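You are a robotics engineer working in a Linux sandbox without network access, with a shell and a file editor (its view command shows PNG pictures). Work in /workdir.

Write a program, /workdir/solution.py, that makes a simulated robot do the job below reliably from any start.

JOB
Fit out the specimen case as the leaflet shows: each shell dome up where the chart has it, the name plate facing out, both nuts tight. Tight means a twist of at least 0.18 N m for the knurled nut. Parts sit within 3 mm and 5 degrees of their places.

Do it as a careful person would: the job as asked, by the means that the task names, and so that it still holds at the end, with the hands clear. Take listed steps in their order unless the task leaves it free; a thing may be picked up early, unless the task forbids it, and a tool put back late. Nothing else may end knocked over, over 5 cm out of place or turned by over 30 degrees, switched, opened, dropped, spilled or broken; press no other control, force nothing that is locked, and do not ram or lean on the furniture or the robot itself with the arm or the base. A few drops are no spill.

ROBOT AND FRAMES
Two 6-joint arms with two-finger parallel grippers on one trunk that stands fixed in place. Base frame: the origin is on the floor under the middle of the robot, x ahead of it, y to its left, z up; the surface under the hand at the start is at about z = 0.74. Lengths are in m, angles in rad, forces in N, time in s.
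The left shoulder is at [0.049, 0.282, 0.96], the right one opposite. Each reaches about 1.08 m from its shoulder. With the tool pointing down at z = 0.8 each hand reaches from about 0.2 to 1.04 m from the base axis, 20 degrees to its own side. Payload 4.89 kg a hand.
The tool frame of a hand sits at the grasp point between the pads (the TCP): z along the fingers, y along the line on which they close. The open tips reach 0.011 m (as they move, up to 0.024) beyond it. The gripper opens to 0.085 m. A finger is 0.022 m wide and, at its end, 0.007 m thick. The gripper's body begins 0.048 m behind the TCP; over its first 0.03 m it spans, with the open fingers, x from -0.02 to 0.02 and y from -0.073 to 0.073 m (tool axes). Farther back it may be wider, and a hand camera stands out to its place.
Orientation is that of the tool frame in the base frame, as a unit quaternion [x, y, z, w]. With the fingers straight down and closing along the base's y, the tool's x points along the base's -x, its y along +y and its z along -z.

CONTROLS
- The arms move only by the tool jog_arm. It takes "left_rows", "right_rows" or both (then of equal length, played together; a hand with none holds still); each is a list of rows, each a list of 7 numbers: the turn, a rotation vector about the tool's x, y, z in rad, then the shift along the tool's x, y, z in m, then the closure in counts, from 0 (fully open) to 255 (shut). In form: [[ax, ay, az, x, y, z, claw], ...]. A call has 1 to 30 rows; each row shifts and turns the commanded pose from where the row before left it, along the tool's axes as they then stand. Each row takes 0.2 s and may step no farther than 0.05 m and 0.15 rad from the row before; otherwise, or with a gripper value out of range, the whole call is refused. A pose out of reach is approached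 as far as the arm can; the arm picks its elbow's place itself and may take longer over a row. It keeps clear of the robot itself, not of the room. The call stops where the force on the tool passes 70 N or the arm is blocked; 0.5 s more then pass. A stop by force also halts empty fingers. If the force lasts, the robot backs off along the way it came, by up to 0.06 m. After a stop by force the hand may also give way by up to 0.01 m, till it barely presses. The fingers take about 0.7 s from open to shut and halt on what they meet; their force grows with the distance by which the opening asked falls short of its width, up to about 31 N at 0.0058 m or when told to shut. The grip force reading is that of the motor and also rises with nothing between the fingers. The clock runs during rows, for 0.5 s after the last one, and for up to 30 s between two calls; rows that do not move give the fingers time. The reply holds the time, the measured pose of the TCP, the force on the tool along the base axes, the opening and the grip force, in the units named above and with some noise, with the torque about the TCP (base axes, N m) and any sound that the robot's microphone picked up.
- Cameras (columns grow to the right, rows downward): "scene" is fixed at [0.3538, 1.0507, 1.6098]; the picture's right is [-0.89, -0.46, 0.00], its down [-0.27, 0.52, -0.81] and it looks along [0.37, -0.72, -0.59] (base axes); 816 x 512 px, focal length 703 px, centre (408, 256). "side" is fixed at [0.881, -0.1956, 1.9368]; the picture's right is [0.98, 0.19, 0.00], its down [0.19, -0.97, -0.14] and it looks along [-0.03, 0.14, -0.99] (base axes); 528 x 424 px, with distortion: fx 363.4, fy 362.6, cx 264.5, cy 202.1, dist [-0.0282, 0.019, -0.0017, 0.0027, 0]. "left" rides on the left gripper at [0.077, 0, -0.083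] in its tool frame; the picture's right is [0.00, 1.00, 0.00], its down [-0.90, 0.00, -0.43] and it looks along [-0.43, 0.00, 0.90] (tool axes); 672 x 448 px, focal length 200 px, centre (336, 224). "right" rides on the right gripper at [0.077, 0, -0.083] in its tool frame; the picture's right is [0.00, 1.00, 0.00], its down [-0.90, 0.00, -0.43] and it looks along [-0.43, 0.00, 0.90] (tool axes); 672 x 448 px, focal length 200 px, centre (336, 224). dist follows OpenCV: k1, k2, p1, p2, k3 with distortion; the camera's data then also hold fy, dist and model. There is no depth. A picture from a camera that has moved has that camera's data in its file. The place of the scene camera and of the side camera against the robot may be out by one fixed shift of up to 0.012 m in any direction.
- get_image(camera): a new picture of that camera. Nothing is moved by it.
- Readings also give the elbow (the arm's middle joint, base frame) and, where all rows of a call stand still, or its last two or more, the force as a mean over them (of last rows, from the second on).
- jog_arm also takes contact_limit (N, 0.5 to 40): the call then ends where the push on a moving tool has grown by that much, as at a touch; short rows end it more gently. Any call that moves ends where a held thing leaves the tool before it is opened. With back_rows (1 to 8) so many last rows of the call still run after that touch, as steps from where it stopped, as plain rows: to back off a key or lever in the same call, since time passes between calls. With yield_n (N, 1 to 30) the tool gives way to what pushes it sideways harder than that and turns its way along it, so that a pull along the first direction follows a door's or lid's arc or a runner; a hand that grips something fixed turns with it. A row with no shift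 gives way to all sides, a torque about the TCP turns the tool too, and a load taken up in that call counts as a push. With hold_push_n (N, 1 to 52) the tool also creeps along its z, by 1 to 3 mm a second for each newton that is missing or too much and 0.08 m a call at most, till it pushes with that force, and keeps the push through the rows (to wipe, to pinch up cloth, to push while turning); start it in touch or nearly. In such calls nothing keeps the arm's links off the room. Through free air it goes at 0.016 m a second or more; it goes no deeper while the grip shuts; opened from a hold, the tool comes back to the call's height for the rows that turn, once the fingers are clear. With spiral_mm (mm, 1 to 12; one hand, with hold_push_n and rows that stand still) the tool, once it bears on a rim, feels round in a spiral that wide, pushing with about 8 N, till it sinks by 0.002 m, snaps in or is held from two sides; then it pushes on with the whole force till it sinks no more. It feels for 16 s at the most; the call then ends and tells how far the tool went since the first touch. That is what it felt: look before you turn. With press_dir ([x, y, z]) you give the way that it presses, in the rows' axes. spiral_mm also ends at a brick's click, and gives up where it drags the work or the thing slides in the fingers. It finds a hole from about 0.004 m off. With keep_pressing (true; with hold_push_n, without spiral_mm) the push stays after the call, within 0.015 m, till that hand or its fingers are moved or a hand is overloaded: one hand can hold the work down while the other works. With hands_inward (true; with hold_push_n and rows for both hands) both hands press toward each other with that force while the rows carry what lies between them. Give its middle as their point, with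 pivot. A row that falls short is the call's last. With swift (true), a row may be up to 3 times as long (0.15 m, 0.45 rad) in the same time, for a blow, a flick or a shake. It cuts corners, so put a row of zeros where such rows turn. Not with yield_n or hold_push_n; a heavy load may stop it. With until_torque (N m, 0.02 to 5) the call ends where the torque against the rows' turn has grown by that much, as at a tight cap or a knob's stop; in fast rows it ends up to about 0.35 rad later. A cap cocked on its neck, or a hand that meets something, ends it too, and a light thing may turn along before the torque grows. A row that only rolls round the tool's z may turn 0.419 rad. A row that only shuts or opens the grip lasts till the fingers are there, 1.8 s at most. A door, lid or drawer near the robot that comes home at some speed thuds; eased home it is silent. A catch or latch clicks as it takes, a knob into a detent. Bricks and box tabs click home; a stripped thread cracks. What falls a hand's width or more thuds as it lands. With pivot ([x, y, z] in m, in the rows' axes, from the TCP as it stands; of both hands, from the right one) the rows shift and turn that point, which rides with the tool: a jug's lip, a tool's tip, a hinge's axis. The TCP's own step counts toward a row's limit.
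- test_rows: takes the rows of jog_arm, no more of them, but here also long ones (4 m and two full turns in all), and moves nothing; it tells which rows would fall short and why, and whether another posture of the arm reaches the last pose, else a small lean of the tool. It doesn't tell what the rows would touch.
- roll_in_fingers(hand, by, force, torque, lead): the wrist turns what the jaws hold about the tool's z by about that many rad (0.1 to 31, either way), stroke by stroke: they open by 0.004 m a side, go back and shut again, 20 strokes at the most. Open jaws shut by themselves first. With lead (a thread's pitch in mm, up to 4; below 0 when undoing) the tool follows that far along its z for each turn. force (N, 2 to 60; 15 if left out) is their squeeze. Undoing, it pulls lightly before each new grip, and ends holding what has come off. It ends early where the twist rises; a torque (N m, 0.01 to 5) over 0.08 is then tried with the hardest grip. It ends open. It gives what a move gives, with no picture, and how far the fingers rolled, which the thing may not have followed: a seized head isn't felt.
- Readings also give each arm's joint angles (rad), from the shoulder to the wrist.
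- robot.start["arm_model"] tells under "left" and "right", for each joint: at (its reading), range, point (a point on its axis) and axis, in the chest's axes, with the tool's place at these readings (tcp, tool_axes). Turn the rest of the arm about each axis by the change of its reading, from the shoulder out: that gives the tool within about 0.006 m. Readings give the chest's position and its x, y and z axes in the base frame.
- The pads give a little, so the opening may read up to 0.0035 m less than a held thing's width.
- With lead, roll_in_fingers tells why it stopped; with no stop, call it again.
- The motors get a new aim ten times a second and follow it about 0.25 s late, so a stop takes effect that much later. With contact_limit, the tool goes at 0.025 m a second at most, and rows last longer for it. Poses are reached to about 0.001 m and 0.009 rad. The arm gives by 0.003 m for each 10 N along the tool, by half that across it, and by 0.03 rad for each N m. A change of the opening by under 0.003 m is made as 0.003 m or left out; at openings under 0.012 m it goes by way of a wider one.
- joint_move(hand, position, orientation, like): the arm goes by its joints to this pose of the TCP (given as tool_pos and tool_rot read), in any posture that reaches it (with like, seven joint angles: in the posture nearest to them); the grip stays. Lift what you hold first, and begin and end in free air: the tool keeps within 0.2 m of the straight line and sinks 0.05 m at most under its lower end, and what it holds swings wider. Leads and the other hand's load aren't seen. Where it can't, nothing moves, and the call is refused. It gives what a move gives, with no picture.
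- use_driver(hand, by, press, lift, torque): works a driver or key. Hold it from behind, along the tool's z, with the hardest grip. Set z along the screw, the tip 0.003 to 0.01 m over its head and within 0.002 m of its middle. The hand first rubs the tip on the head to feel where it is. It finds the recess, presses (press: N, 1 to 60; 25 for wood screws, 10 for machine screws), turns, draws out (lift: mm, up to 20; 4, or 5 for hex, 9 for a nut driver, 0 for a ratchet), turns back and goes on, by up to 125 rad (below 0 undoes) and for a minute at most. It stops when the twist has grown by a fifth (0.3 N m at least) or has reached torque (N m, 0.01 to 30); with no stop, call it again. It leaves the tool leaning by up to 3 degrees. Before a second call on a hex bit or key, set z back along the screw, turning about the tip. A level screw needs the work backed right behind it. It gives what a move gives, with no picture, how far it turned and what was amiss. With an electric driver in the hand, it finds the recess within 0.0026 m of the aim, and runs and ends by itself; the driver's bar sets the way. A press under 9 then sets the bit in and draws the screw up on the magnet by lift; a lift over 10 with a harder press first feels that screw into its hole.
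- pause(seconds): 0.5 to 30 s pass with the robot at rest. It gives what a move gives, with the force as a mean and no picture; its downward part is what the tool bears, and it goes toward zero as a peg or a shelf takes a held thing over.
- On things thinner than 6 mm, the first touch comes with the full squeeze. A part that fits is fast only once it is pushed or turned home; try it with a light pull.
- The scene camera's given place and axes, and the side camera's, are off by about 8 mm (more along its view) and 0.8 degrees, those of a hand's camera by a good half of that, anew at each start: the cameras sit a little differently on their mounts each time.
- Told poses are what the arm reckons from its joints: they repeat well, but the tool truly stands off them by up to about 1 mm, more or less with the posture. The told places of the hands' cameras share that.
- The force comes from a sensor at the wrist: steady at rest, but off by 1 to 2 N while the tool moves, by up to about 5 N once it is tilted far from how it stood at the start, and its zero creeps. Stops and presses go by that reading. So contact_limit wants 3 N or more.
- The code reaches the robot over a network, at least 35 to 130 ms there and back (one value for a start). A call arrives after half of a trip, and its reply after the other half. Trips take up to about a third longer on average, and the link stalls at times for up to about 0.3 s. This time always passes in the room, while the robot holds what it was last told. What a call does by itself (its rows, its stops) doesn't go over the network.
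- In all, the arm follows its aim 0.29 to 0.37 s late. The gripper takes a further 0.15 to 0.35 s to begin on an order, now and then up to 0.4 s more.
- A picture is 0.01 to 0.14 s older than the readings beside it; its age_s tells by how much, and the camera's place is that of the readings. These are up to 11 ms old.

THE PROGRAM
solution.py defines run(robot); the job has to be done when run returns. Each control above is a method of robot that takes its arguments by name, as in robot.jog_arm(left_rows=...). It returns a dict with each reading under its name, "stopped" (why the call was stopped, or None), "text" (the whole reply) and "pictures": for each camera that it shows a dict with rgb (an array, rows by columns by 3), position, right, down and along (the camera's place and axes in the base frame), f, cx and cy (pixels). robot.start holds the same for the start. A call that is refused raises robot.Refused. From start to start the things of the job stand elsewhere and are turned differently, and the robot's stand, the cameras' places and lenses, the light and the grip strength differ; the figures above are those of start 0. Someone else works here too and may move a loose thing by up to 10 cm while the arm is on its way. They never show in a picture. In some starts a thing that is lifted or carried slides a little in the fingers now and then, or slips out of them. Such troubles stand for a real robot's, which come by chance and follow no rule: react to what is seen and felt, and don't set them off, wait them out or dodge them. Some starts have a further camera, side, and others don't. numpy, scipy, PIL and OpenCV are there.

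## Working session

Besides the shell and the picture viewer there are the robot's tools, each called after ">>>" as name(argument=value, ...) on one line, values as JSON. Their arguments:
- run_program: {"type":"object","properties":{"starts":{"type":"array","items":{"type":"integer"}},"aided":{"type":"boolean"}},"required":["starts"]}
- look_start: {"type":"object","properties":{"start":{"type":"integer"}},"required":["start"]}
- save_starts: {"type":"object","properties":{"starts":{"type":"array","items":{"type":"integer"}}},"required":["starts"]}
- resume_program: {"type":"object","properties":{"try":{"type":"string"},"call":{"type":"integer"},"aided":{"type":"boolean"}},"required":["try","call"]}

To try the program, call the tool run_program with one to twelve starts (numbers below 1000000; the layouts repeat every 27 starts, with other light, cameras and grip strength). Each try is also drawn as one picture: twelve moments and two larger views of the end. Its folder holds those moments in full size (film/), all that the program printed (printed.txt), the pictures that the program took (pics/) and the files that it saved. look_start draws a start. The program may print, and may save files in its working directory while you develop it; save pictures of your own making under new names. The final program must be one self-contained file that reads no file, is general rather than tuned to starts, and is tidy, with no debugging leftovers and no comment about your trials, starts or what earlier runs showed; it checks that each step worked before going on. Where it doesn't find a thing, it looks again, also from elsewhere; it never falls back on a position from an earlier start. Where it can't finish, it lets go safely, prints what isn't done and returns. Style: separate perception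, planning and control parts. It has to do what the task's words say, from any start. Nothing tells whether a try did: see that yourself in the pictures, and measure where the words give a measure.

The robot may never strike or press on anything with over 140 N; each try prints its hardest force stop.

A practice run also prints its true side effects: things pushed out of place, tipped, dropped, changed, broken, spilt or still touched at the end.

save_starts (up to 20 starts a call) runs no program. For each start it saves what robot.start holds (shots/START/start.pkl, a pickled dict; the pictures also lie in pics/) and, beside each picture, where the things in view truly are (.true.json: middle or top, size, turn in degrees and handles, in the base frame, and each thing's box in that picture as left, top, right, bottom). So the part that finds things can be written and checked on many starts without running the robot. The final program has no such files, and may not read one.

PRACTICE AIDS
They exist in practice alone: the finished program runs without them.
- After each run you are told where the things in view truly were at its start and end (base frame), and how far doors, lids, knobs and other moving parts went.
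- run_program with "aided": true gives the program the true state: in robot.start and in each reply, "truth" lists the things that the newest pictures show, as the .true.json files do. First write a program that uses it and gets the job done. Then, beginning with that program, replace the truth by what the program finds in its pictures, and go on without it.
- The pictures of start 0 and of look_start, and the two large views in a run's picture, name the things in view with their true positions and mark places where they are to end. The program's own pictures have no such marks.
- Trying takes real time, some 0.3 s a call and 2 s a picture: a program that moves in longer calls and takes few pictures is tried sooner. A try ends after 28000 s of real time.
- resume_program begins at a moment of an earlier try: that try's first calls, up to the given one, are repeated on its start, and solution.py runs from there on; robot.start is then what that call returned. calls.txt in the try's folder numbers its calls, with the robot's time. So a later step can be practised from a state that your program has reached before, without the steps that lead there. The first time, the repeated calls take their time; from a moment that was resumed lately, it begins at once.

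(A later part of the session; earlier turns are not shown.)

>>> run_program(starts=[247,248,249,250,251,252,253,254,255,256,257,258], aided=true)

```text
start 247: the program ran to its end; ended at 435 s after 183 calls; force stops 0; side effects: none; picture: runs/039_start247/film.png
truly, at the start (base frame, m): specimen case middle [0.896, -0.08, 0.767], turned -90.0 degrees; long divider middle [0.835, -0.322, 0.761], turned 6.0 degrees; short divider middle [0.966, -0.413, 0.761], turned -84.0 degrees; short divider middle [0.924, -0.418, 0.761], turned -84.0 degrees; short divider middle [0.882, -0.422, 0.761], turned -84.0 degrees; short divider middle [0.841, -0.427, 0.761], turned -84.0 degrees; name plate middle [0.777, -0.434, 0.762], turned -84.0 degrees; fan scallop middle [0.755, 0.323, 0.746], turned 87.0 degrees; young paua middle [0.973, 0.175, 0.747], turned 2.0 degrees; rock mussel middle [0.926, 0.453, 0.747], turned 52.0 degrees; ribbed cockle middle [0.817, 0.244, 0.748], turned -69.0 degrees; sea urchin middle [0.659, 0.268, 0.75], turned 76.0 degrees; spotted cowrie middle [0.715, 0.191, 0.75], turned -13.0 degrees; turban snail middle [0.904, 0.209, 0.752], turned 18.0 degrees; violet snail middle [0.855, 0.3, 0.75], turned 179.0 degrees; cushion star middle [0.972, 0.306, 0.746], turned -101.0 degrees
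truly, at the end (base frame, m): specimen case middle [0.706, -0.049, 0.767], turned -87.0 degrees; long divider middle [0.839, -0.338, 0.761], turned 6.0 degrees; short divider middle [0.966, -0.413, 0.761], turned -84.0 degrees; short divider middle [0.924, -0.417, 0.761], turned -84.0 degrees; short divider middle [0.883, -0.421, 0.761], turned -84.0 degrees; short divider middle [0.841, -0.427, 0.761], turned -84.0 degrees; name plate middle [0.777, -0.433, 0.762], turned -84.0 degrees; fan scallop middle [0.755, 0.323, 0.746], turned 87.0 degrees; young paua middle [0.973, 0.175, 0.747], turned 2.0 degrees; rock mussel middle [0.926, 0.453, 0.747], turned 52.0 degrees; ribbed cockle middle [0.817, 0.244, 0.748], turned -69.0 degrees; sea urchin middle [0.659, 0.268, 0.75], turned 76.0 degrees; spotted cowrie middle [0.715, 0.191, 0.75], turned -13.0 degrees; turban snail middle [0.904, 0.209, 0.752], turned 18.0 degrees; violet snail middle [0.855, 0.3, 0.75], turned 179.0 degrees; cushion star middle [0.972, 0.306, 0.746], turned -101.0 degrees
84 long divider: the right hand was stopped in row 6 (right hand): the held thing left the tool; the commanded pose is now the measured one
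114 long divider: the fingers found no room beside a fallen part
143 long divider: the right hand missed its grip
155 long divider: a part is out of reach
167 long divider: a part is out of reach
179 long divider: a part is out of reach
181 FAILED ['long divider']

start 248: the program ran to its end; ended at 1385 s after 507 calls; force stops 0; side effects: none; picture: runs/039_start248/film.png
truly, at the start (base frame, m): specimen case middle [0.926, -0.141, 0.767], turned 95.0 degrees; long divider middle [0.825, -0.424, 0.761], turned -17.0 degrees; short divider middle [0.909, -0.56, 0.761], turned -107.0 degrees; short divider middle [0.868, -0.547, 0.761], turned -107.0 degrees; short divider middle [0.828, -0.535, 0.761], turned -107.0 degrees; short divider middle [0.788, -0.522, 0.761], turned -107.0 degrees; name plate middle [0.727, -0.503, 0.762], turned -107.0 degrees; fan scallop middle [0.796, 0.269, 0.746], turned 9.0 degrees; young paua middle [0.874, 0.189, 0.747], turned -36.0 degrees; rock mussel middle [0.975, 0.206, 0.747], turned 173.0 degrees; ribbed cockle middle [0.647, 0.166, 0.748], turned -47.0 degrees; sea urchin middle [0.865, 0.092, 0.75], turned 119.0 degrees; spotted cowrie middle [0.721, 0.187, 0.75], turned -162.0 degrees; turban snail middle [0.799, 0.153, 0.752], turned -163.0 degrees; violet snail middle [0.789, 0.342, 0.75], turned 34.0 degrees; cushion star middle [0.712, 0.25, 0.746], turned 123.0 degrees
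truly, at the end (base frame, m): specimen case middle [0.925, -0.141, 0.767], turned 95.0 degrees; long divider middle [0.922, -0.141, 0.761], turned 95.0 degrees; short divider middle [0.931, -0.238, 0.761], turned 5.0 degrees; short divider middle [0.925, -0.173, 0.761], turned 5.0 degrees; short divider middle [0.919, -0.109, 0.761], turned 5.0 degrees; short divider middle [0.913, -0.044, 0.761], turned 5.0 degrees; name plate middle [1.004, -0.133, 0.762], turned 95.0 degrees; fan scallop middle [0.9, -0.273, 0.754], turned -36.0 degrees; young paua middle [0.893, -0.209, 0.755], turned -84.0 degrees; rock mussel middle [0.886, -0.144, 0.755], turned 96.0 degrees; ribbed cockle middle [0.881, -0.08, 0.756], turned -91.0 degrees; sea urchin middle [0.875, -0.016, 0.758], turned 76.0 degrees; spotted cowrie middle [0.969, -0.268, 0.757], turned -87.0 degrees; turban snail middle [0.964, -0.202, 0.76], turned 154.0 degrees; violet snail middle [0.956, -0.136, 0.758], turned -10.0 degrees; cushion star middle [0.951, -0.071, 0.754], turned 81.0 degrees
454 first nut: the right hand was stopped in row 13 (right hand): the held thing left the tool; the commanded pose is now the measured one

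start 249: the program ran to its end; ended at 1397 s after 517 calls; force stops 0; side effects: none; picture: runs/039_start249/film.png
truly, at the start (base frame, m): specimen case middle [0.927, -0.124, 0.767], turned 86.0 degrees; long divider middle [0.846, -0.356, 0.761], turned -1.0 degrees; short divider middle [0.965, -0.463, 0.761], turned -91.0 degrees; short divider middle [0.923, -0.462, 0.761], turned -91.0 degrees; short divider middle [0.881, -0.462, 0.761], turned -91.0 degrees; short divider middle [0.839, -0.461, 0.761], turned -91.0 degrees; name plate middle [0.775, -0.46, 0.762], turned -91.0 degrees; fan scallop middle [0.861, 0.304, 0.746], turned 88.0 degrees; young paua middle [0.663, 0.17, 0.747], turned 79.0 degrees; rock mussel middle [0.773, 0.217, 0.747], turned -156.0 degrees; ribbed cockle middle [0.827, 0.457, 0.748], turned -83.0 degrees; sea urchin middle [0.968, 0.249, 0.75], turned 62.0 degrees; spotted cowrie middle [0.758, 0.123, 0.75], turned 157.0 degrees; turban snail middle [0.915, 0.339, 0.752], turned -175.0 degrees; violet snail middle [0.792, 0.317, 0.75], turned 28.0 degrees; cushion star middle [0.862, 0.183, 0.746], turned -87.0 degrees
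truly, at the end (base frame, m): specimen case middle [0.926, -0.123, 0.767], turned 85.0 degrees; long divider middle [0.923, -0.122, 0.761], turned 85.0 degrees; short divider middle [0.914, -0.219, 0.761], turned -5.0 degrees; short divider middle [0.92, -0.154, 0.761], turned -5.0 degrees; short divider middle [0.926, -0.09, 0.761], turned -5.0 degrees; short divider middle [0.931, -0.025, 0.761], turned -5.0 degrees; name plate middle [1.005, -0.13, 0.762], turned 85.0 degrees; fan scallop middle [0.877, -0.248, 0.754], turned 75.0 degrees; young paua middle [0.881, -0.184, 0.755], turned 85.0 degrees; rock mussel middle [0.887, -0.121, 0.755], turned -95.0 degrees; ribbed cockle middle [0.894, -0.055, 0.756], turned -39.0 degrees; sea urchin middle [0.9, 0.011, 0.758], turned 114.0 degrees; spotted cowrie middle [0.947, -0.255, 0.757], turned 85.0 degrees; turban snail middle [0.953, -0.19, 0.76], turned -130.0 degrees; violet snail middle [0.958, -0.126, 0.758], turned 72.0 degrees; cushion star middle [0.965, -0.062, 0.754], turned -46.0 degrees

start 250: the program ran to its end; ended at 1392 s after 521 calls; force stops 0; side effects: none; picture: runs/039_start250/film.png
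truly, at the start (base frame, m): specimen case middle [0.911, -0.024, 0.767], turned -91.0 degrees; long divider middle [0.852, -0.278, 0.761], turned -1.0 degrees; short divider middle [0.969, -0.386, 0.761], turned -91.0 degrees; short divider middle [0.927, -0.385, 0.761], turned -91.0 degrees; short divider middle [0.885, -0.384, 0.761], turned -91.0 degrees; short divider middle [0.843, -0.383, 0.761], turned -91.0 degrees; name plate middle [0.779, -0.381, 0.762], turned -91.0 degrees; fan scallop middle [1.013, 0.204, 0.746], turned -109.0 degrees; young paua middle [0.758, 0.402, 0.747], turned -155.0 degrees; rock mussel middle [0.841, 0.239, 0.747], turned -100.0 degrees; ribbed cockle middle [0.972, 0.474, 0.748], turned -53.0 degrees; sea urchin middle [0.762, 0.32, 0.75], turned 149.0 degrees; spotted cowrie middle [0.908, 0.302, 0.75], turned 37.0 degrees; turban snail middle [0.859, 0.4, 0.752], turned -17.0 degrees; violet snail middle [1.001, 0.313, 0.75], turned -67.0 degrees; cushion star middle [0.654, 0.373, 0.746], turned 86.0 degrees
truly, at the end (base frame, m): specimen case middle [0.91, -0.024, 0.767], turned -91.0 degrees; long divider middle [0.914, -0.024, 0.761], turned 89.0 degrees; short divider middle [0.913, -0.122, 0.761], turned 0.0 degrees; short divider middle [0.913, -0.057, 0.761], turned -1.0 degrees; short divider middle [0.914, 0.008, 0.761], turned -1.0 degrees; short divider middle [0.915, 0.073, 0.761], turned -1.0 degrees; name plate middle [0.832, -0.024, 0.762], turned -90.0 degrees; fan scallop middle [0.951, 0.105, 0.754], turned -148.0 degrees; young paua middle [0.95, 0.04, 0.755], turned -91.0 degrees; rock mussel middle [0.951, -0.025, 0.755], turned -91.0 degrees; ribbed cockle middle [0.949, -0.09, 0.756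], turned -138.0 degrees; sea urchin middle [0.949, -0.155, 0.758], turned 99.0 degrees; spotted cowrie middle [0.881, 0.106, 0.757], turned 88.0 degrees; turban snail middle [0.879, 0.041, 0.76], turned -67.0 degrees; violet snail middle [0.88, -0.023, 0.758], turned -119.0 degrees; cushion star middle [0.879, -0.088, 0.754], turned 40.0 degrees
290 placing the young paua: the left hand missed its grip
345 placing the ribbed cockle: the left hand was stopped in row 28 (left hand): the held thing left the tool; the commanded pose is now the measured one

start 251: the program ran to its end; ended at 1603 s after 595 calls; force stops 0; side effects: none; picture: runs/039_start251/film.png
truly, at the start (base frame, m): specimen case middle [0.914, -0.111, 0.767], turned -89.0 degrees; long divider middle [0.83, -0.34, 0.761], turned -8.0 degrees; short divider middle [0.934, -0.461, 0.761], turned -98.0 degrees; short divider middle [0.893, -0.455, 0.761], turned -98.0 degrees; short divider middle [0.851, -0.449, 0.761], turned -98.0 degrees; short divider middle [0.81, -0.444, 0.761], turned -98.0 degrees; name plate middle [0.746, -0.435, 0.762], turned -98.0 degrees; fan scallop middle [0.689, 0.349, 0.746], turned 165.0 degrees; young paua middle [0.761, 0.165, 0.747], turned 137.0 degrees; rock mussel middle [0.669, 0.136, 0.747], turned 47.0 degrees; ribbed cockle middle [0.835, 0.259, 0.748], turned 174.0 degrees; sea urchin middle [0.884, 0.185, 0.75], turned -171.0 degrees; spotted cowrie middle [0.788, 0.398, 0.75], turned -16.0 degrees; turban snail middle [0.75, 0.248, 0.752], turned 55.0 degrees; violet snail middle [0.663, 0.268, 0.75], turned 117.0 degrees; cushion star middle [0.942, 0.121, 0.746], turned -106.0 degrees
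truly, at the end (base frame, m): specimen case middle [0.913, -0.113, 0.767], turned -85.0 degrees; long divider middle [0.917, -0.112, 0.761], turned 96.0 degrees; short divider middle [0.926, -0.209, 0.761], turned 5.0 degrees; short divider middle [0.92, -0.144, 0.761], turned 5.0 degrees; short divider middle [0.913, -0.08, 0.761], turned 5.0 degrees; short divider middle [0.907, -0.015, 0.761], turned 5.0 degrees; name plate middle [0.835, -0.12, 0.762], turned -85.0 degrees; fan scallop middle [0.939, 0.02, 0.754], turned 122.0 degrees; young paua middle [0.945, -0.044, 0.755], turned 96.0 degrees; rock mussel middle [0.952, -0.108, 0.755], turned 95.0 degrees; ribbed cockle middle [0.959, -0.174, 0.756], turned 125.0 degrees; sea urchin middle [0.966, -0.24, 0.758], turned 145.0 degrees; spotted cowrie middle [0.869, 0.013, 0.757], turned -82.0 degrees; turban snail middle [0.874, -0.053, 0.76], turned 12.0 degrees; violet snail middle [0.88, -0.116, 0.758], turned 74.0 degrees; cushion star middle [0.888, -0.182, 0.754], turned -72.0 degrees
199 placing the wedge clam: the left hand was stopped in row 23 (left hand): the held thing left the tool; the commanded pose is now the measured one
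245 placing the wedge clam: the left hand was stopped in row 5 (left hand): the held thing left the tool; the commanded pose is now the measured one
341 placing the ribbed cockle: the left hand was stopped in row 11 (left hand): the held thing left the tool; the commanded pose is now the measured one

start 252: the program ran to its end; ended at 1471 s after 592 calls; force stops 0; side effects: none; picture: runs/039_start252/film.png
truly, at the start (base frame, m): specimen case middle [0.916, -0.066, 0.767], turned -92.0 degrees; long divider middle [0.853, -0.335, 0.761], turned -15.0 degrees; short divider middle [0.941, -0.468, 0.761], turned -105.0 degrees; short divider middle [0.9, -0.457, 0.761], turned -105.0 degrees; short divider middle [0.86, -0.446, 0.761], turned -105.0 degrees; short divider middle [0.819, -0.435, 0.761], turned -105.0 degrees; name plate middle [0.758, -0.418, 0.762], turned -105.0 degrees; fan scallop middle [0.927, 0.273, 0.746], turned -52.0 degrees; young paua middle [0.775, 0.46, 0.747], turned 179.0 degrees; rock mussel middle [0.745, 0.324, 0.747], turned -29.0 degrees; ribbed cockle middle [0.996, 0.267, 0.748], turned 79.0 degrees; sea urchin middle [0.91, 0.204, 0.75], turned -169.0 degrees; spotted cowrie middle [0.673, 0.205, 0.75], turned 154.0 degrees; turban snail middle [0.747, 0.222, 0.752], turned -16.0 degrees; violet snail middle [0.672, 0.36, 0.75], turned 67.0 degrees; cushion star middle [0.904, 0.341, 0.746], turned -99.0 degrees
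truly, at the end (base frame, m): specimen case middle [0.915, -0.066, 0.767], turned -92.0 degrees; long divider middle [0.919, -0.066, 0.761], turned 88.0 degrees; short divider middle [0.916, -0.163, 0.761], turned -2.0 degrees; short divider middle [0.918, -0.098, 0.761], turned -2.0 degrees; short divider middle [0.92, -0.033, 0.761], turned -2.0 degrees; short divider middle [0.922, 0.032, 0.761], turned -2.0 degrees; name plate middle [0.837, -0.063, 0.762], turned -92.0 degrees; fan scallop middle [0.958, 0.063, 0.754], turned -116.0 degrees; young paua middle [0.956, -0.002, 0.755], turned 89.0 degrees; rock mussel middle [0.955, -0.067, 0.755], turned -94.0 degrees; ribbed cockle middle [0.953, -0.131, 0.756], turned 28.0 degrees; sea urchin middle [0.952, -0.198, 0.758], turned 140.0 degrees; spotted cowrie middle [0.887, 0.065, 0.757], turned 89.0 degrees; turban snail middle [0.885, 0.001, 0.76], turned -67.0 degrees; violet snail middle [0.884, -0.065, 0.758], turned 16.0 degrees; cushion star middle [0.883, -0.133, 0.754], turned -79.0 degrees
151 short divider 3: the right hand was stopped in row 5 (right hand): the held thing left the tool; the commanded pose is now the measured one
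298 placing the spotted cowrie: the left hand missed its grip
309 placing the spotted cowrie: the left hand was stopped in row 6 (left hand): the held thing left the tool; the commanded pose is now the measured one
378 placing the fan scallop: the left hand was stopped in row 6 (left hand): the held thing left the tool; the commanded pose is now the measured one

start 253: the program ran to its end; ended at 1987 s after 913 calls; force stops 2, the hardest at 70 N; side effects: none; picture: runs/039_start253/film.png
truly, at the start (base frame, m): specimen case middle [0.901, 0.05, 0.767], turned -90.0 degrees; long divider middle [0.815, -0.195, 0.761], turned 0.0 degrees; short divider middle [0.935, -0.3, 0.761], turned -90.0 degrees; short divider middle [0.893, -0.3, 0.761], turned -90.0 degrees; short divider middle [0.851, -0.3, 0.761], turned -90.0 degrees; short divider middle [0.809, -0.3, 0.761], turned -90.0 degrees; name plate middle [0.745, -0.3, 0.762], turned -90.0 degrees; fan scallop middle [0.666, 0.511, 0.746], turned 67.0 degrees; young paua middle [0.809, 0.386, 0.747], turned -137.0 degrees; rock mussel middle [0.746, 0.518, 0.747], turned 163.0 degrees; ribbed cockle middle [0.949, 0.276, 0.748], turned -41.0 degrees; sea urchin middle [0.881, 0.531, 0.75], turned -122.0 degrees; spotted cowrie middle [0.893, 0.414, 0.75], turned 123.0 degrees; turban snail middle [0.641, 0.399, 0.752], turned 19.0 degrees; violet snail middle [0.735, 0.322, 0.75], turned 31.0 degrees; cushion star middle [0.813, 0.313, 0.746], turned -77.0 degrees
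truly, at the end (base frame, m): specimen case middle [0.697, 0.066, 0.767], turned -88.0 degrees; long divider middle [0.701, 0.066, 0.761], turned 92.0 degrees; short divider middle [0.704, -0.031, 0.761], turned 2.0 degrees; short divider middle [0.702, 0.034, 0.761], turned 2.0 degrees; short divider middle [0.699, 0.099, 0.761], turned 2.0 degrees; short divider middle [0.697, 0.164, 0.761], turned 2.0 degrees; name plate middle [0.619, 0.063, 0.762], turned -88.0 degrees; fan scallop middle [0.732, 0.198, 0.754], turned -20.0 degrees; young paua middle [0.735, 0.133, 0.755], turned -83.0 degrees; rock mussel middle [0.737, 0.067, 0.755], turned 92.0 degrees; ribbed cockle middle [0.74, 0.002, 0.756], turned -83.0 degrees; sea urchin middle [0.741, -0.062, 0.758], turned -169.0 degrees; spotted cowrie middle [0.66, 0.196, 0.757], turned 91.0 degrees; turban snail middle [0.663, 0.131, 0.76], turned -27.0 degrees; violet snail middle [0.666, 0.064, 0.758], turned -17.0 degrees; cushion star middle [0.669, -0.001, 0.754], turned -39.0 degrees
147 short divider 3: the right hand was stopped in row 6 (right hand): the held thing left the tool; the commanded pose is now the measured one
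165 short divider 3: the right hand was stopped in row 11 (right hand): the held thing left the tool; the commanded pose is now the measured one
310 placing the spotted cowrie: the left hand was stopped in row 6 (left hand): the held thing left the tool; the commanded pose is now the measured one
332 placing the spotted cowrie: the left hand was stopped in row 6 (left hand): the held thing left the tool; the commanded pose is now the measured one
360 placing the ribbed cockle: the left hand was stopped in row 15 (left hand): the held thing left the tool; the commanded pose is now the measured one
393 placing the ribbed cockle: the left hand was stopped in row 6 (left hand): the held thing left the tool; the commanded pose is now the measured one
404 placing the rock mussel: the left hand was stopped in row 8 (left hand): the held thing left the tool; the commanded pose is now the measured one
416 placing the rock mussel: the left hand was stopped in row 3 (left hand): the held thing left the tool; the commanded pose is now the measured one
441 placing the fan scallop: the left hand was stopped in row 26 (left hand): the held thing left the tool; the commanded pose is now the measured one
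513 placing the spotted cowrie: the left hand was stopped in row 6 (left hand): the held thing left the tool; the commanded pose is now the measured one
578 placing the rock mussel: the left hand missed its grip
588 placing the rock mussel: the left hand missed its grip
720 first nut: the first nut is not where it was
781 second nut: the second nut is not where it was
809 second nut: the second nut wasn't found
832 second nut: the second nut is not where it was
859 second nut: the second nut wasn't found
882 second nut: the second nut is not where it was
909 second nut: the second nut wasn't found
911 FAILED ['second nut']

start 254: the program ran to its end; ended at 1282 s after 470 calls; force stops 0; side effects: none; picture: runs/039_start254/film.png
truly, at the start (base frame, m): specimen case middle [0.916, -0.016, 0.767], turned 93.0 degrees; long divider middle [0.826, -0.238, 0.761], turned 1.0 degrees; short divider middle [0.948, -0.341, 0.761], turned -89.0 degrees; short divider middle [0.906, -0.342, 0.761], turned -89.0 degrees; short divider middle [0.864, -0.342, 0.761], turned -89.0 degrees; short divider middle [0.822, -0.343, 0.761], turned -89.0 degrees; name plate middle [0.758, -0.344, 0.762], turned -89.0 degrees; fan scallop middle [0.964, 0.33, 0.746], turned -178.0 degrees; young paua middle [1.044, 0.223, 0.747], turned 127.0 degrees; rock mussel middle [0.644, 0.315, 0.747], turned 93.0 degrees; ribbed cockle middle [0.662, 0.476, 0.748], turned -137.0 degrees; sea urchin middle [0.795, 0.448, 0.75], turned -55.0 degrees; spotted cowrie middle [0.667, 0.205, 0.75], turned -167.0 degrees; turban snail middle [0.872, 0.487, 0.752], turned 140.0 degrees; violet snail middle [0.734, 0.269, 0.75], turned 106.0 degrees; cushion star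 middle [0.837, 0.237, 0.746], turned 130.0 degrees
truly, at the end (base frame, m): specimen case middle [0.915, -0.016, 0.767], turned 93.0 degrees; long divider middle [0.911, -0.016, 0.761], turned 93.0 degrees; short divider middle [0.915, -0.113, 0.761], turned 3.0 degrees; short divider middle [0.912, -0.048, 0.761], turned 3.0 degrees; short divider middle [0.909, 0.016, 0.761], turned 2.0 degrees; short divider middle [0.906, 0.082, 0.761], turned 3.0 degrees; name plate middle [0.992, -0.013, 0.762], turned 93.0 degrees; fan scallop middle [0.88, -0.148, 0.754], turned 135.0 degrees; young paua middle [0.878, -0.083, 0.755], turned 90.0 degrees; rock mussel middle [0.875, -0.017, 0.755], turned 93.0 degrees; ribbed cockle middle [0.872, 0.046, 0.756], turned 176.0 degrees; sea urchin middle [0.869, 0.112, 0.758], turned -101.0 degrees; spotted cowrie middle [0.952, -0.146, 0.757], turned -88.0 degrees; turban snail middle [0.949, -0.08, 0.76], turned 94.0 degrees; violet snail middle [0.947, -0.014, 0.758], turned 60.0 degrees; cushion star middle [0.941, 0.05, 0.754], turned 177.0 degrees

start 255: the program ran to its end; ended at 1358 s after 533 calls; force stops 0; side effects: none; picture: runs/039_start255/film.png
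truly, at the start (base frame, m): specimen case middle [0.931, -0.067, 0.767], turned -86.0 degrees; long divider middle [0.822, -0.289, 0.761], turned 0.0 degrees; short divider middle [0.941, -0.395, 0.761], turned -90.0 degrees; short divider middle [0.899, -0.395, 0.761], turned -90.0 degrees; short divider middle [0.857, -0.394, 0.761], turned -90.0 degrees; short divider middle [0.815, -0.394, 0.761], turned -90.0 degrees; name plate middle [0.751, -0.394, 0.762], turned -90.0 degrees; fan scallop middle [0.807, 0.208, 0.746], turned -122.0 degrees; young paua middle [0.949, 0.39, 0.747], turned 9.0 degrees; rock mussel middle [0.707, 0.386, 0.747], turned 58.0 degrees; ribbed cockle middle [0.674, 0.202, 0.748], turned -15.0 degrees; sea urchin middle [0.83, 0.367, 0.75], turned -138.0 degrees; spotted cowrie middle [0.665, 0.316, 0.75], turned 104.0 degrees; turban snail middle [0.859, 0.497, 0.752], turned 67.0 degrees; violet snail middle [0.992, 0.328, 0.75], turned 34.0 degrees; cushion star middle [0.999, 0.236, 0.746], turned -130.0 degrees
truly, at the end (base frame, m): specimen case middle [0.93, -0.068, 0.767], turned -84.0 degrees; long divider middle [0.934, -0.067, 0.761], turned 96.0 degrees; short divider middle [0.943, -0.164, 0.761], turned 6.0 degrees; short divider middle [0.937, -0.099, 0.761], turned 6.0 degrees; short divider middle [0.93, -0.035, 0.761], turned 6.0 degrees; short divider middle [0.925, 0.03, 0.761], turned 6.0 degrees; name plate middle [0.852, -0.075, 0.762], turned -84.0 degrees; fan scallop middle [0.956, 0.065, 0.754], turned -63.0 degrees; young paua middle [0.962, 0.001, 0.755], turned 96.0 degrees; rock mussel middle [0.97, -0.065, 0.755], turned 96.0 degrees; ribbed cockle middle [0.977, -0.127, 0.756], turned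 40.0 degrees; sea urchin middle [0.982, -0.194, 0.758], turned -116.0 degrees; spotted cowrie middle [0.887, 0.058, 0.757], turned 98.0 degrees; turban snail middle [0.893, -0.007, 0.76], turned 122.0 degrees; violet snail middle [0.899, -0.069, 0.758], turned 102.0 degrees; cushion star middle [0.906, -0.138, 0.754], turned -72.0 degrees
296 placing the young paua: the left hand was stopped in row 17 (left hand): the held thing left the tool; the commanded pose is now the measured one
496 second nut: the right hand was stopped in row 12 (right hand): the held thing left the tool; the commanded pose is now the measured one

start 256: the program ran to its end; ended at 1486 s after 539 calls; force stops 0; side effects: none; picture: runs/039_start256/film.png
truly, at the start (base frame, m): specimen case middle [0.93, -0.078, 0.767], turned -86.0 degrees; long divider middle [0.831, -0.358, 0.761], turned 16.0 degrees; short divider middle [0.976, -0.426, 0.761], turned -74.0 degrees; short divider middle [0.935, -0.437, 0.761], turned -74.0 degrees; short divider middle [0.895, -0.449, 0.761], turned -74.0 degrees; short divider middle [0.854, -0.46, 0.761], turned -74.0 degrees; name plate middle [0.793, -0.478, 0.762], turned -74.0 degrees; fan scallop middle [0.832, 0.284, 0.746], turned 76.0 degrees; young paua middle [0.704, 0.291, 0.747], turned -165.0 degrees; rock mussel middle [0.802, 0.206, 0.747], turned -40.0 degrees; ribbed cockle middle [0.922, 0.179, 0.748], turned -106.0 degrees; sea urchin middle [0.882, 0.353, 0.75], turned 166.0 degrees; spotted cowrie middle [0.795, 0.371, 0.75], turned -114.0 degrees; turban snail middle [0.787, 0.436, 0.752], turned 36.0 degrees; violet snail middle [1.013, 0.232, 0.75], turned -3.0 degrees; cushion star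 middle [0.663, 0.141, 0.746], turned 52.0 degrees
truly, at the end (base frame, m): specimen case middle [0.93, -0.078, 0.767], turned -86.0 degrees; long divider middle [0.933, -0.077, 0.761], turned 94.0 degrees; short divider middle [0.94, -0.175, 0.761], turned 4.0 degrees; short divider middle [0.935, -0.11, 0.761], turned 4.0 degrees; short divider middle [0.931, -0.045, 0.761], turned 4.0 degrees; short divider middle [0.926, 0.02, 0.761], turned 4.0 degrees; name plate middle [0.852, -0.083, 0.762], turned -86.0 degrees; fan scallop middle [0.961, 0.054, 0.754], turned 129.0 degrees; young paua middle [0.964, -0.01, 0.755], turned -86.0 degrees; rock mussel middle [0.969, -0.076, 0.755], turned -85.0 degrees; ribbed cockle middle [0.971, -0.139, 0.756], turned -53.0 degrees; sea urchin middle [0.977, -0.205, 0.758], turned -142.0 degrees; spotted cowrie middle [0.89, 0.049, 0.757], turned -87.0 degrees; turban snail middle [0.893, -0.016, 0.76], turned 88.0 degrees; violet snail middle [0.899, -0.078, 0.758], turned 58.0 degrees; cushion star middle [0.901, -0.143, 0.754], turned 107.0 degrees
463 first nut: a nut didn't go onto its stud
499 second nut: the right hand missed its grip

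start 257: the program ran to its end; ended at 1311 s after 492 calls; force stops 0; side effects: none; picture: runs/039_start257/film.png
truly, at the start (base frame, m): specimen case middle [0.929, -0.063, 0.767], turned -91.0 degrees; long divider middle [0.85, -0.332, 0.761], turned -9.0 degrees; short divider middle [0.953, -0.454, 0.761], turned -99.0 degrees; short divider middle [0.912, -0.448, 0.761], turned -99.0 degrees; short divider middle [0.87, -0.441, 0.761], turned -99.0 degrees; short divider middle [0.829, -0.435, 0.761], turned -99.0 degrees; name plate middle [0.765, -0.426, 0.762], turned -99.0 degrees; fan scallop middle [0.993, 0.184, 0.746], turned -82.0 degrees; young paua middle [0.735, 0.24, 0.747], turned -175.0 degrees; rock mussel middle [0.753, 0.304, 0.747], turned -23.0 degrees; ribbed cockle middle [0.965, 0.355, 0.748], turned 55.0 degrees; sea urchin middle [0.781, 0.365, 0.75], turned -123.0 degrees; spotted cowrie middle [0.935, 0.256, 0.75], turned -53.0 degrees; turban snail middle [0.691, 0.154, 0.752], turned -160.0 degrees; violet snail middle [0.668, 0.305, 0.75], turned 167.0 degrees; cushion star middle [0.879, 0.458, 0.746], turned 58.0 degrees
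truly, at the end (base frame, m): specimen case middle [0.928, -0.063, 0.767], turned -90.0 degrees; long divider middle [0.932, -0.063, 0.761], turned 90.0 degrees; short divider middle [0.931, -0.161, 0.761], turned 0.0 degrees; short divider middle [0.932, -0.096, 0.761], turned 0.0 degrees; short divider middle [0.932, -0.031, 0.761], turned 0.0 degrees; short divider middle [0.932, 0.034, 0.761], turned 0.0 degrees; name plate middle [0.85, -0.063, 0.762], turned -90.0 degrees; fan scallop middle [0.968, 0.066, 0.754], turned -32.0 degrees; young paua middle [0.969, 0.001, 0.755], turned -90.0 degrees; rock mussel middle [0.968, -0.065, 0.755], turned -89.0 degrees; ribbed cockle middle [0.967, -0.128, 0.756], turned 104.0 degrees; sea urchin middle [0.967, -0.194, 0.758], turned -75.0 degrees; spotted cowrie middle [0.897, 0.066, 0.757], turned -90.0 degrees; turban snail middle [0.897, 0.0, 0.76], turned -111.0 degrees; violet snail middle [0.896, -0.064, 0.758], turned -144.0 degrees; cushion star middle [0.895, -0.127, 0.754], turned 102.0 degrees
179 placing the wedge clam: the left hand missed its grip

start 258: the program ran to its end; ended at 1566 s after 628 calls; force stops 0; side effects: none; picture: runs/039_start258/film.png
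truly, at the start (base frame, m): specimen case middle [0.909, -0.149, 0.767], turned -90.0 degrees; long divider middle [0.839, -0.454, 0.761], turned 16.0 degrees; short divider middle [0.983, -0.521, 0.761], turned -74.0 degrees; short divider middle [0.943, -0.533, 0.761], turned -74.0 degrees; short divider middle [0.903, -0.545, 0.761], turned -74.0 degrees; short divider middle [0.863, -0.557, 0.761], turned -74.0 degrees; name plate middle [0.801, -0.575, 0.762], turned -74.0 degrees; fan scallop middle [0.896, 0.257, 0.746], turned -79.0 degrees; young paua middle [0.748, 0.218, 0.747], turned 76.0 degrees; rock mussel middle [0.965, 0.264, 0.747], turned 97.0 degrees; ribbed cockle middle [0.815, 0.38, 0.748], turned 56.0 degrees; sea urchin middle [0.954, 0.143, 0.75], turned -148.0 degrees; spotted cowrie middle [0.956, 0.363, 0.75], turned 40.0 degrees; turban snail middle [1.027, 0.368, 0.752], turned -102.0 degrees; violet snail middle [0.855, 0.083, 0.75], turned 20.0 degrees; cushion star middle [0.672, 0.117, 0.746], turned -122.0 degrees
truly, at the end (base frame, m): specimen case middle [0.907, -0.15, 0.767], turned -91.0 degrees; long divider middle [0.911, -0.15, 0.761], turned 90.0 degrees; short divider middle [0.909, -0.248, 0.761], turned 0.0 degrees; short divider middle [0.91, -0.182, 0.761], turned -1.0 degrees; short divider middle [0.911, -0.117, 0.761], turned -1.0 degrees; short divider middle [0.911, -0.052, 0.761], turned -1.0 degrees; name plate middle [0.829, -0.149, 0.762], turned -90.0 degrees; fan scallop middle [0.947, -0.021, 0.754], turned -129.0 degrees; young paua middle [0.946, -0.085, 0.755], turned 89.0 degrees; rock mussel middle [0.947, -0.149, 0.755], turned 89.0 degrees; ribbed cockle middle [0.946, -0.215, 0.756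], turned 6.0 degrees; sea urchin middle [0.945, -0.279, 0.758], turned 164.0 degrees; spotted cowrie middle [0.878, -0.02, 0.757], turned 90.0 degrees; turban snail middle [0.875, -0.085, 0.76], turned -160.0 degrees; violet snail middle [0.875, -0.151, 0.758], turned -30.0 degrees; cushion star middle [0.876, -0.216, 0.754], turned -41.0 degrees
211 placing the cushion star: the right hand was stopped in row 28 (right hand): the held thing left the tool; the commanded pose is now the measured one
330 placing the young paua: the left hand was stopped in row 6 (left hand): the held thing left the tool; the commanded pose is now the measured one
436 placing the rock mussel: the fingers met something behind the rock mussel
442 placing the rock mussel: the fingers met something behind the rock mussel
476 name plate: the right hand was stopped in row 8 (right hand): the held thing left the tool; the commanded pose is now the measured one
494 name plate: the fingers found no room beside a fallen part
```

```bash
cd /workdir/dev; ls; wc -l src/*
```

```text
an.py
ba.py
build.py
check.py
dc.py
dec.py
dr.py
e1.py
e2.py
e3.py
e4.py
e5.py
e6.py
e7.py
e8.py
e_a.py
ed.py
ef.py
ff.py
ff2.py
ff3.py
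fl.py
fl2.py
fs.py
fx.py
fx2.py
fx3.py
fx4.py
fx5.py
fx6.py
fx7.py
g.py
gm.py
lg.sh
lib0.py
lint.py
m_case.py
m_lid.py
mont.py
nutt.py
nv.py
nv2.py
off.py
p1.py
p2.py
p3.py
pa.py
rect.py
sdata.pkl
sdata.py
se.py
se2.py
se3.py
sh0.py
sh1.py
sh2.py
sh3.py
sh4.py
sh5.py
sh6.py
shells.pkl
shells2.pkl
slips.py
src
src_026
src_027
src_028
src_031
src_032
src_035
src_036
src_037
src_038
src_039
st.py
sv.py
t1.py
t10.py
t11.py
t12.py
t13.py
t2.py
t3.py
t4.py
t5.py
t6.py
t7.py
t8.py
t9.py
tilted.pkl
tr.py
true029.pkl
x1.py
x2.py
x3.py
x_drop.py
x_flip.py
x_sdrop.py
ys.py
ys2.py
ys3.py
ys4.py
ys5.py
ys6.py
    87 src/a_base.py
   187 src/b_things.py
   413 src/c_see.py
   221 src/d_shells.py
    89 src/d_tumbled.py
   412 src/e_plan.py
   146 src/f_ctl.py
   860 src/g_job.py
    91 src/z_debug.py
  2506 total
```

```bash
cd /workdir/dev; python3 check.py 039 final 2>&1 | cut -c1-220 | head -80
```

```text
247 long divider 317.0 tilt 180! short divider 366.9 tilt 0! short divider 342.6 tilt 0! short divider 322.5 tilt 0! short divider 308.1 tilt 0! name plate 408.4 tilt 0! scal 240.8! paua 280.1/89! muss 531.9/-41! cock 36
248 scal 1.9 paua 0.5/1 muss 0.7/1 cock 0.5 urch 1.2 cowr 0.6/-2 snaiT 1.0 snai 2.4 star 2.3
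249 scal 1.2 paua 0.8/0 muss 1.8/0 cock 0.9 urch 1.3 cowr 0.1/0 snaiT 0.5 snai 0.6 star 1.7
250 scal 0.4 paua 0.3/0 muss 2.1/0 cock 1.1 urch 2.0 cowr 1.3/-1 snaiT 0.3 snai 2.3 star 2.2
251 scal 0.6 paua 0.7/1 muss 1.1/0 cock 1.4 urch 2.8 cowr 0.8/3 snaiT 2.2 snai 1.0 star 1.9
252 scal 0.3 paua 0.1/1 muss 1.0/-2 cock 1.5 urch 2.5 cowr 0.4/1 snaiT 0.7 snai 1.0 star 4.0!
253 scal 1.1 paua 1.7/5 muss 1.4/0 cock 2.0 urch 0.7 cowr 1.1/-1 snaiT 1.2 snai 1.6 star 2.2
254 scal 2.2 paua 1.1/-3 muss 1.1/0 cock 1.4 urch 0.4 cowr 2.2/-1 snaiT 1.3 snai 0.4 star 2.6
255 scal 0.6 paua 0.3/0 muss 1.8/0 cock 2.4 urch 0.9 cowr 1.9/2 snaiT 1.6 snai 2.1 star 2.9
256 scal 1.8 paua 0.3/0 muss 1.0/1 cock 2.2 urch 0.6 cowr 1.6/-1 snaiT 0.7 snai 2.6 star 2.3
257 scal 1.1 paua 2.1/0 muss 2.0/1 cock 0.4 urch 0.8 cowr 1.2/0 snaiT 2.1 snai 0.8 star 1.4
258 scal 0.7 paua 0.7/0 muss 2.0/0 cock 1.4 urch 1.8 cowr 1.6/1 snaiT 0.8 snai 1.6 star 2.8
```

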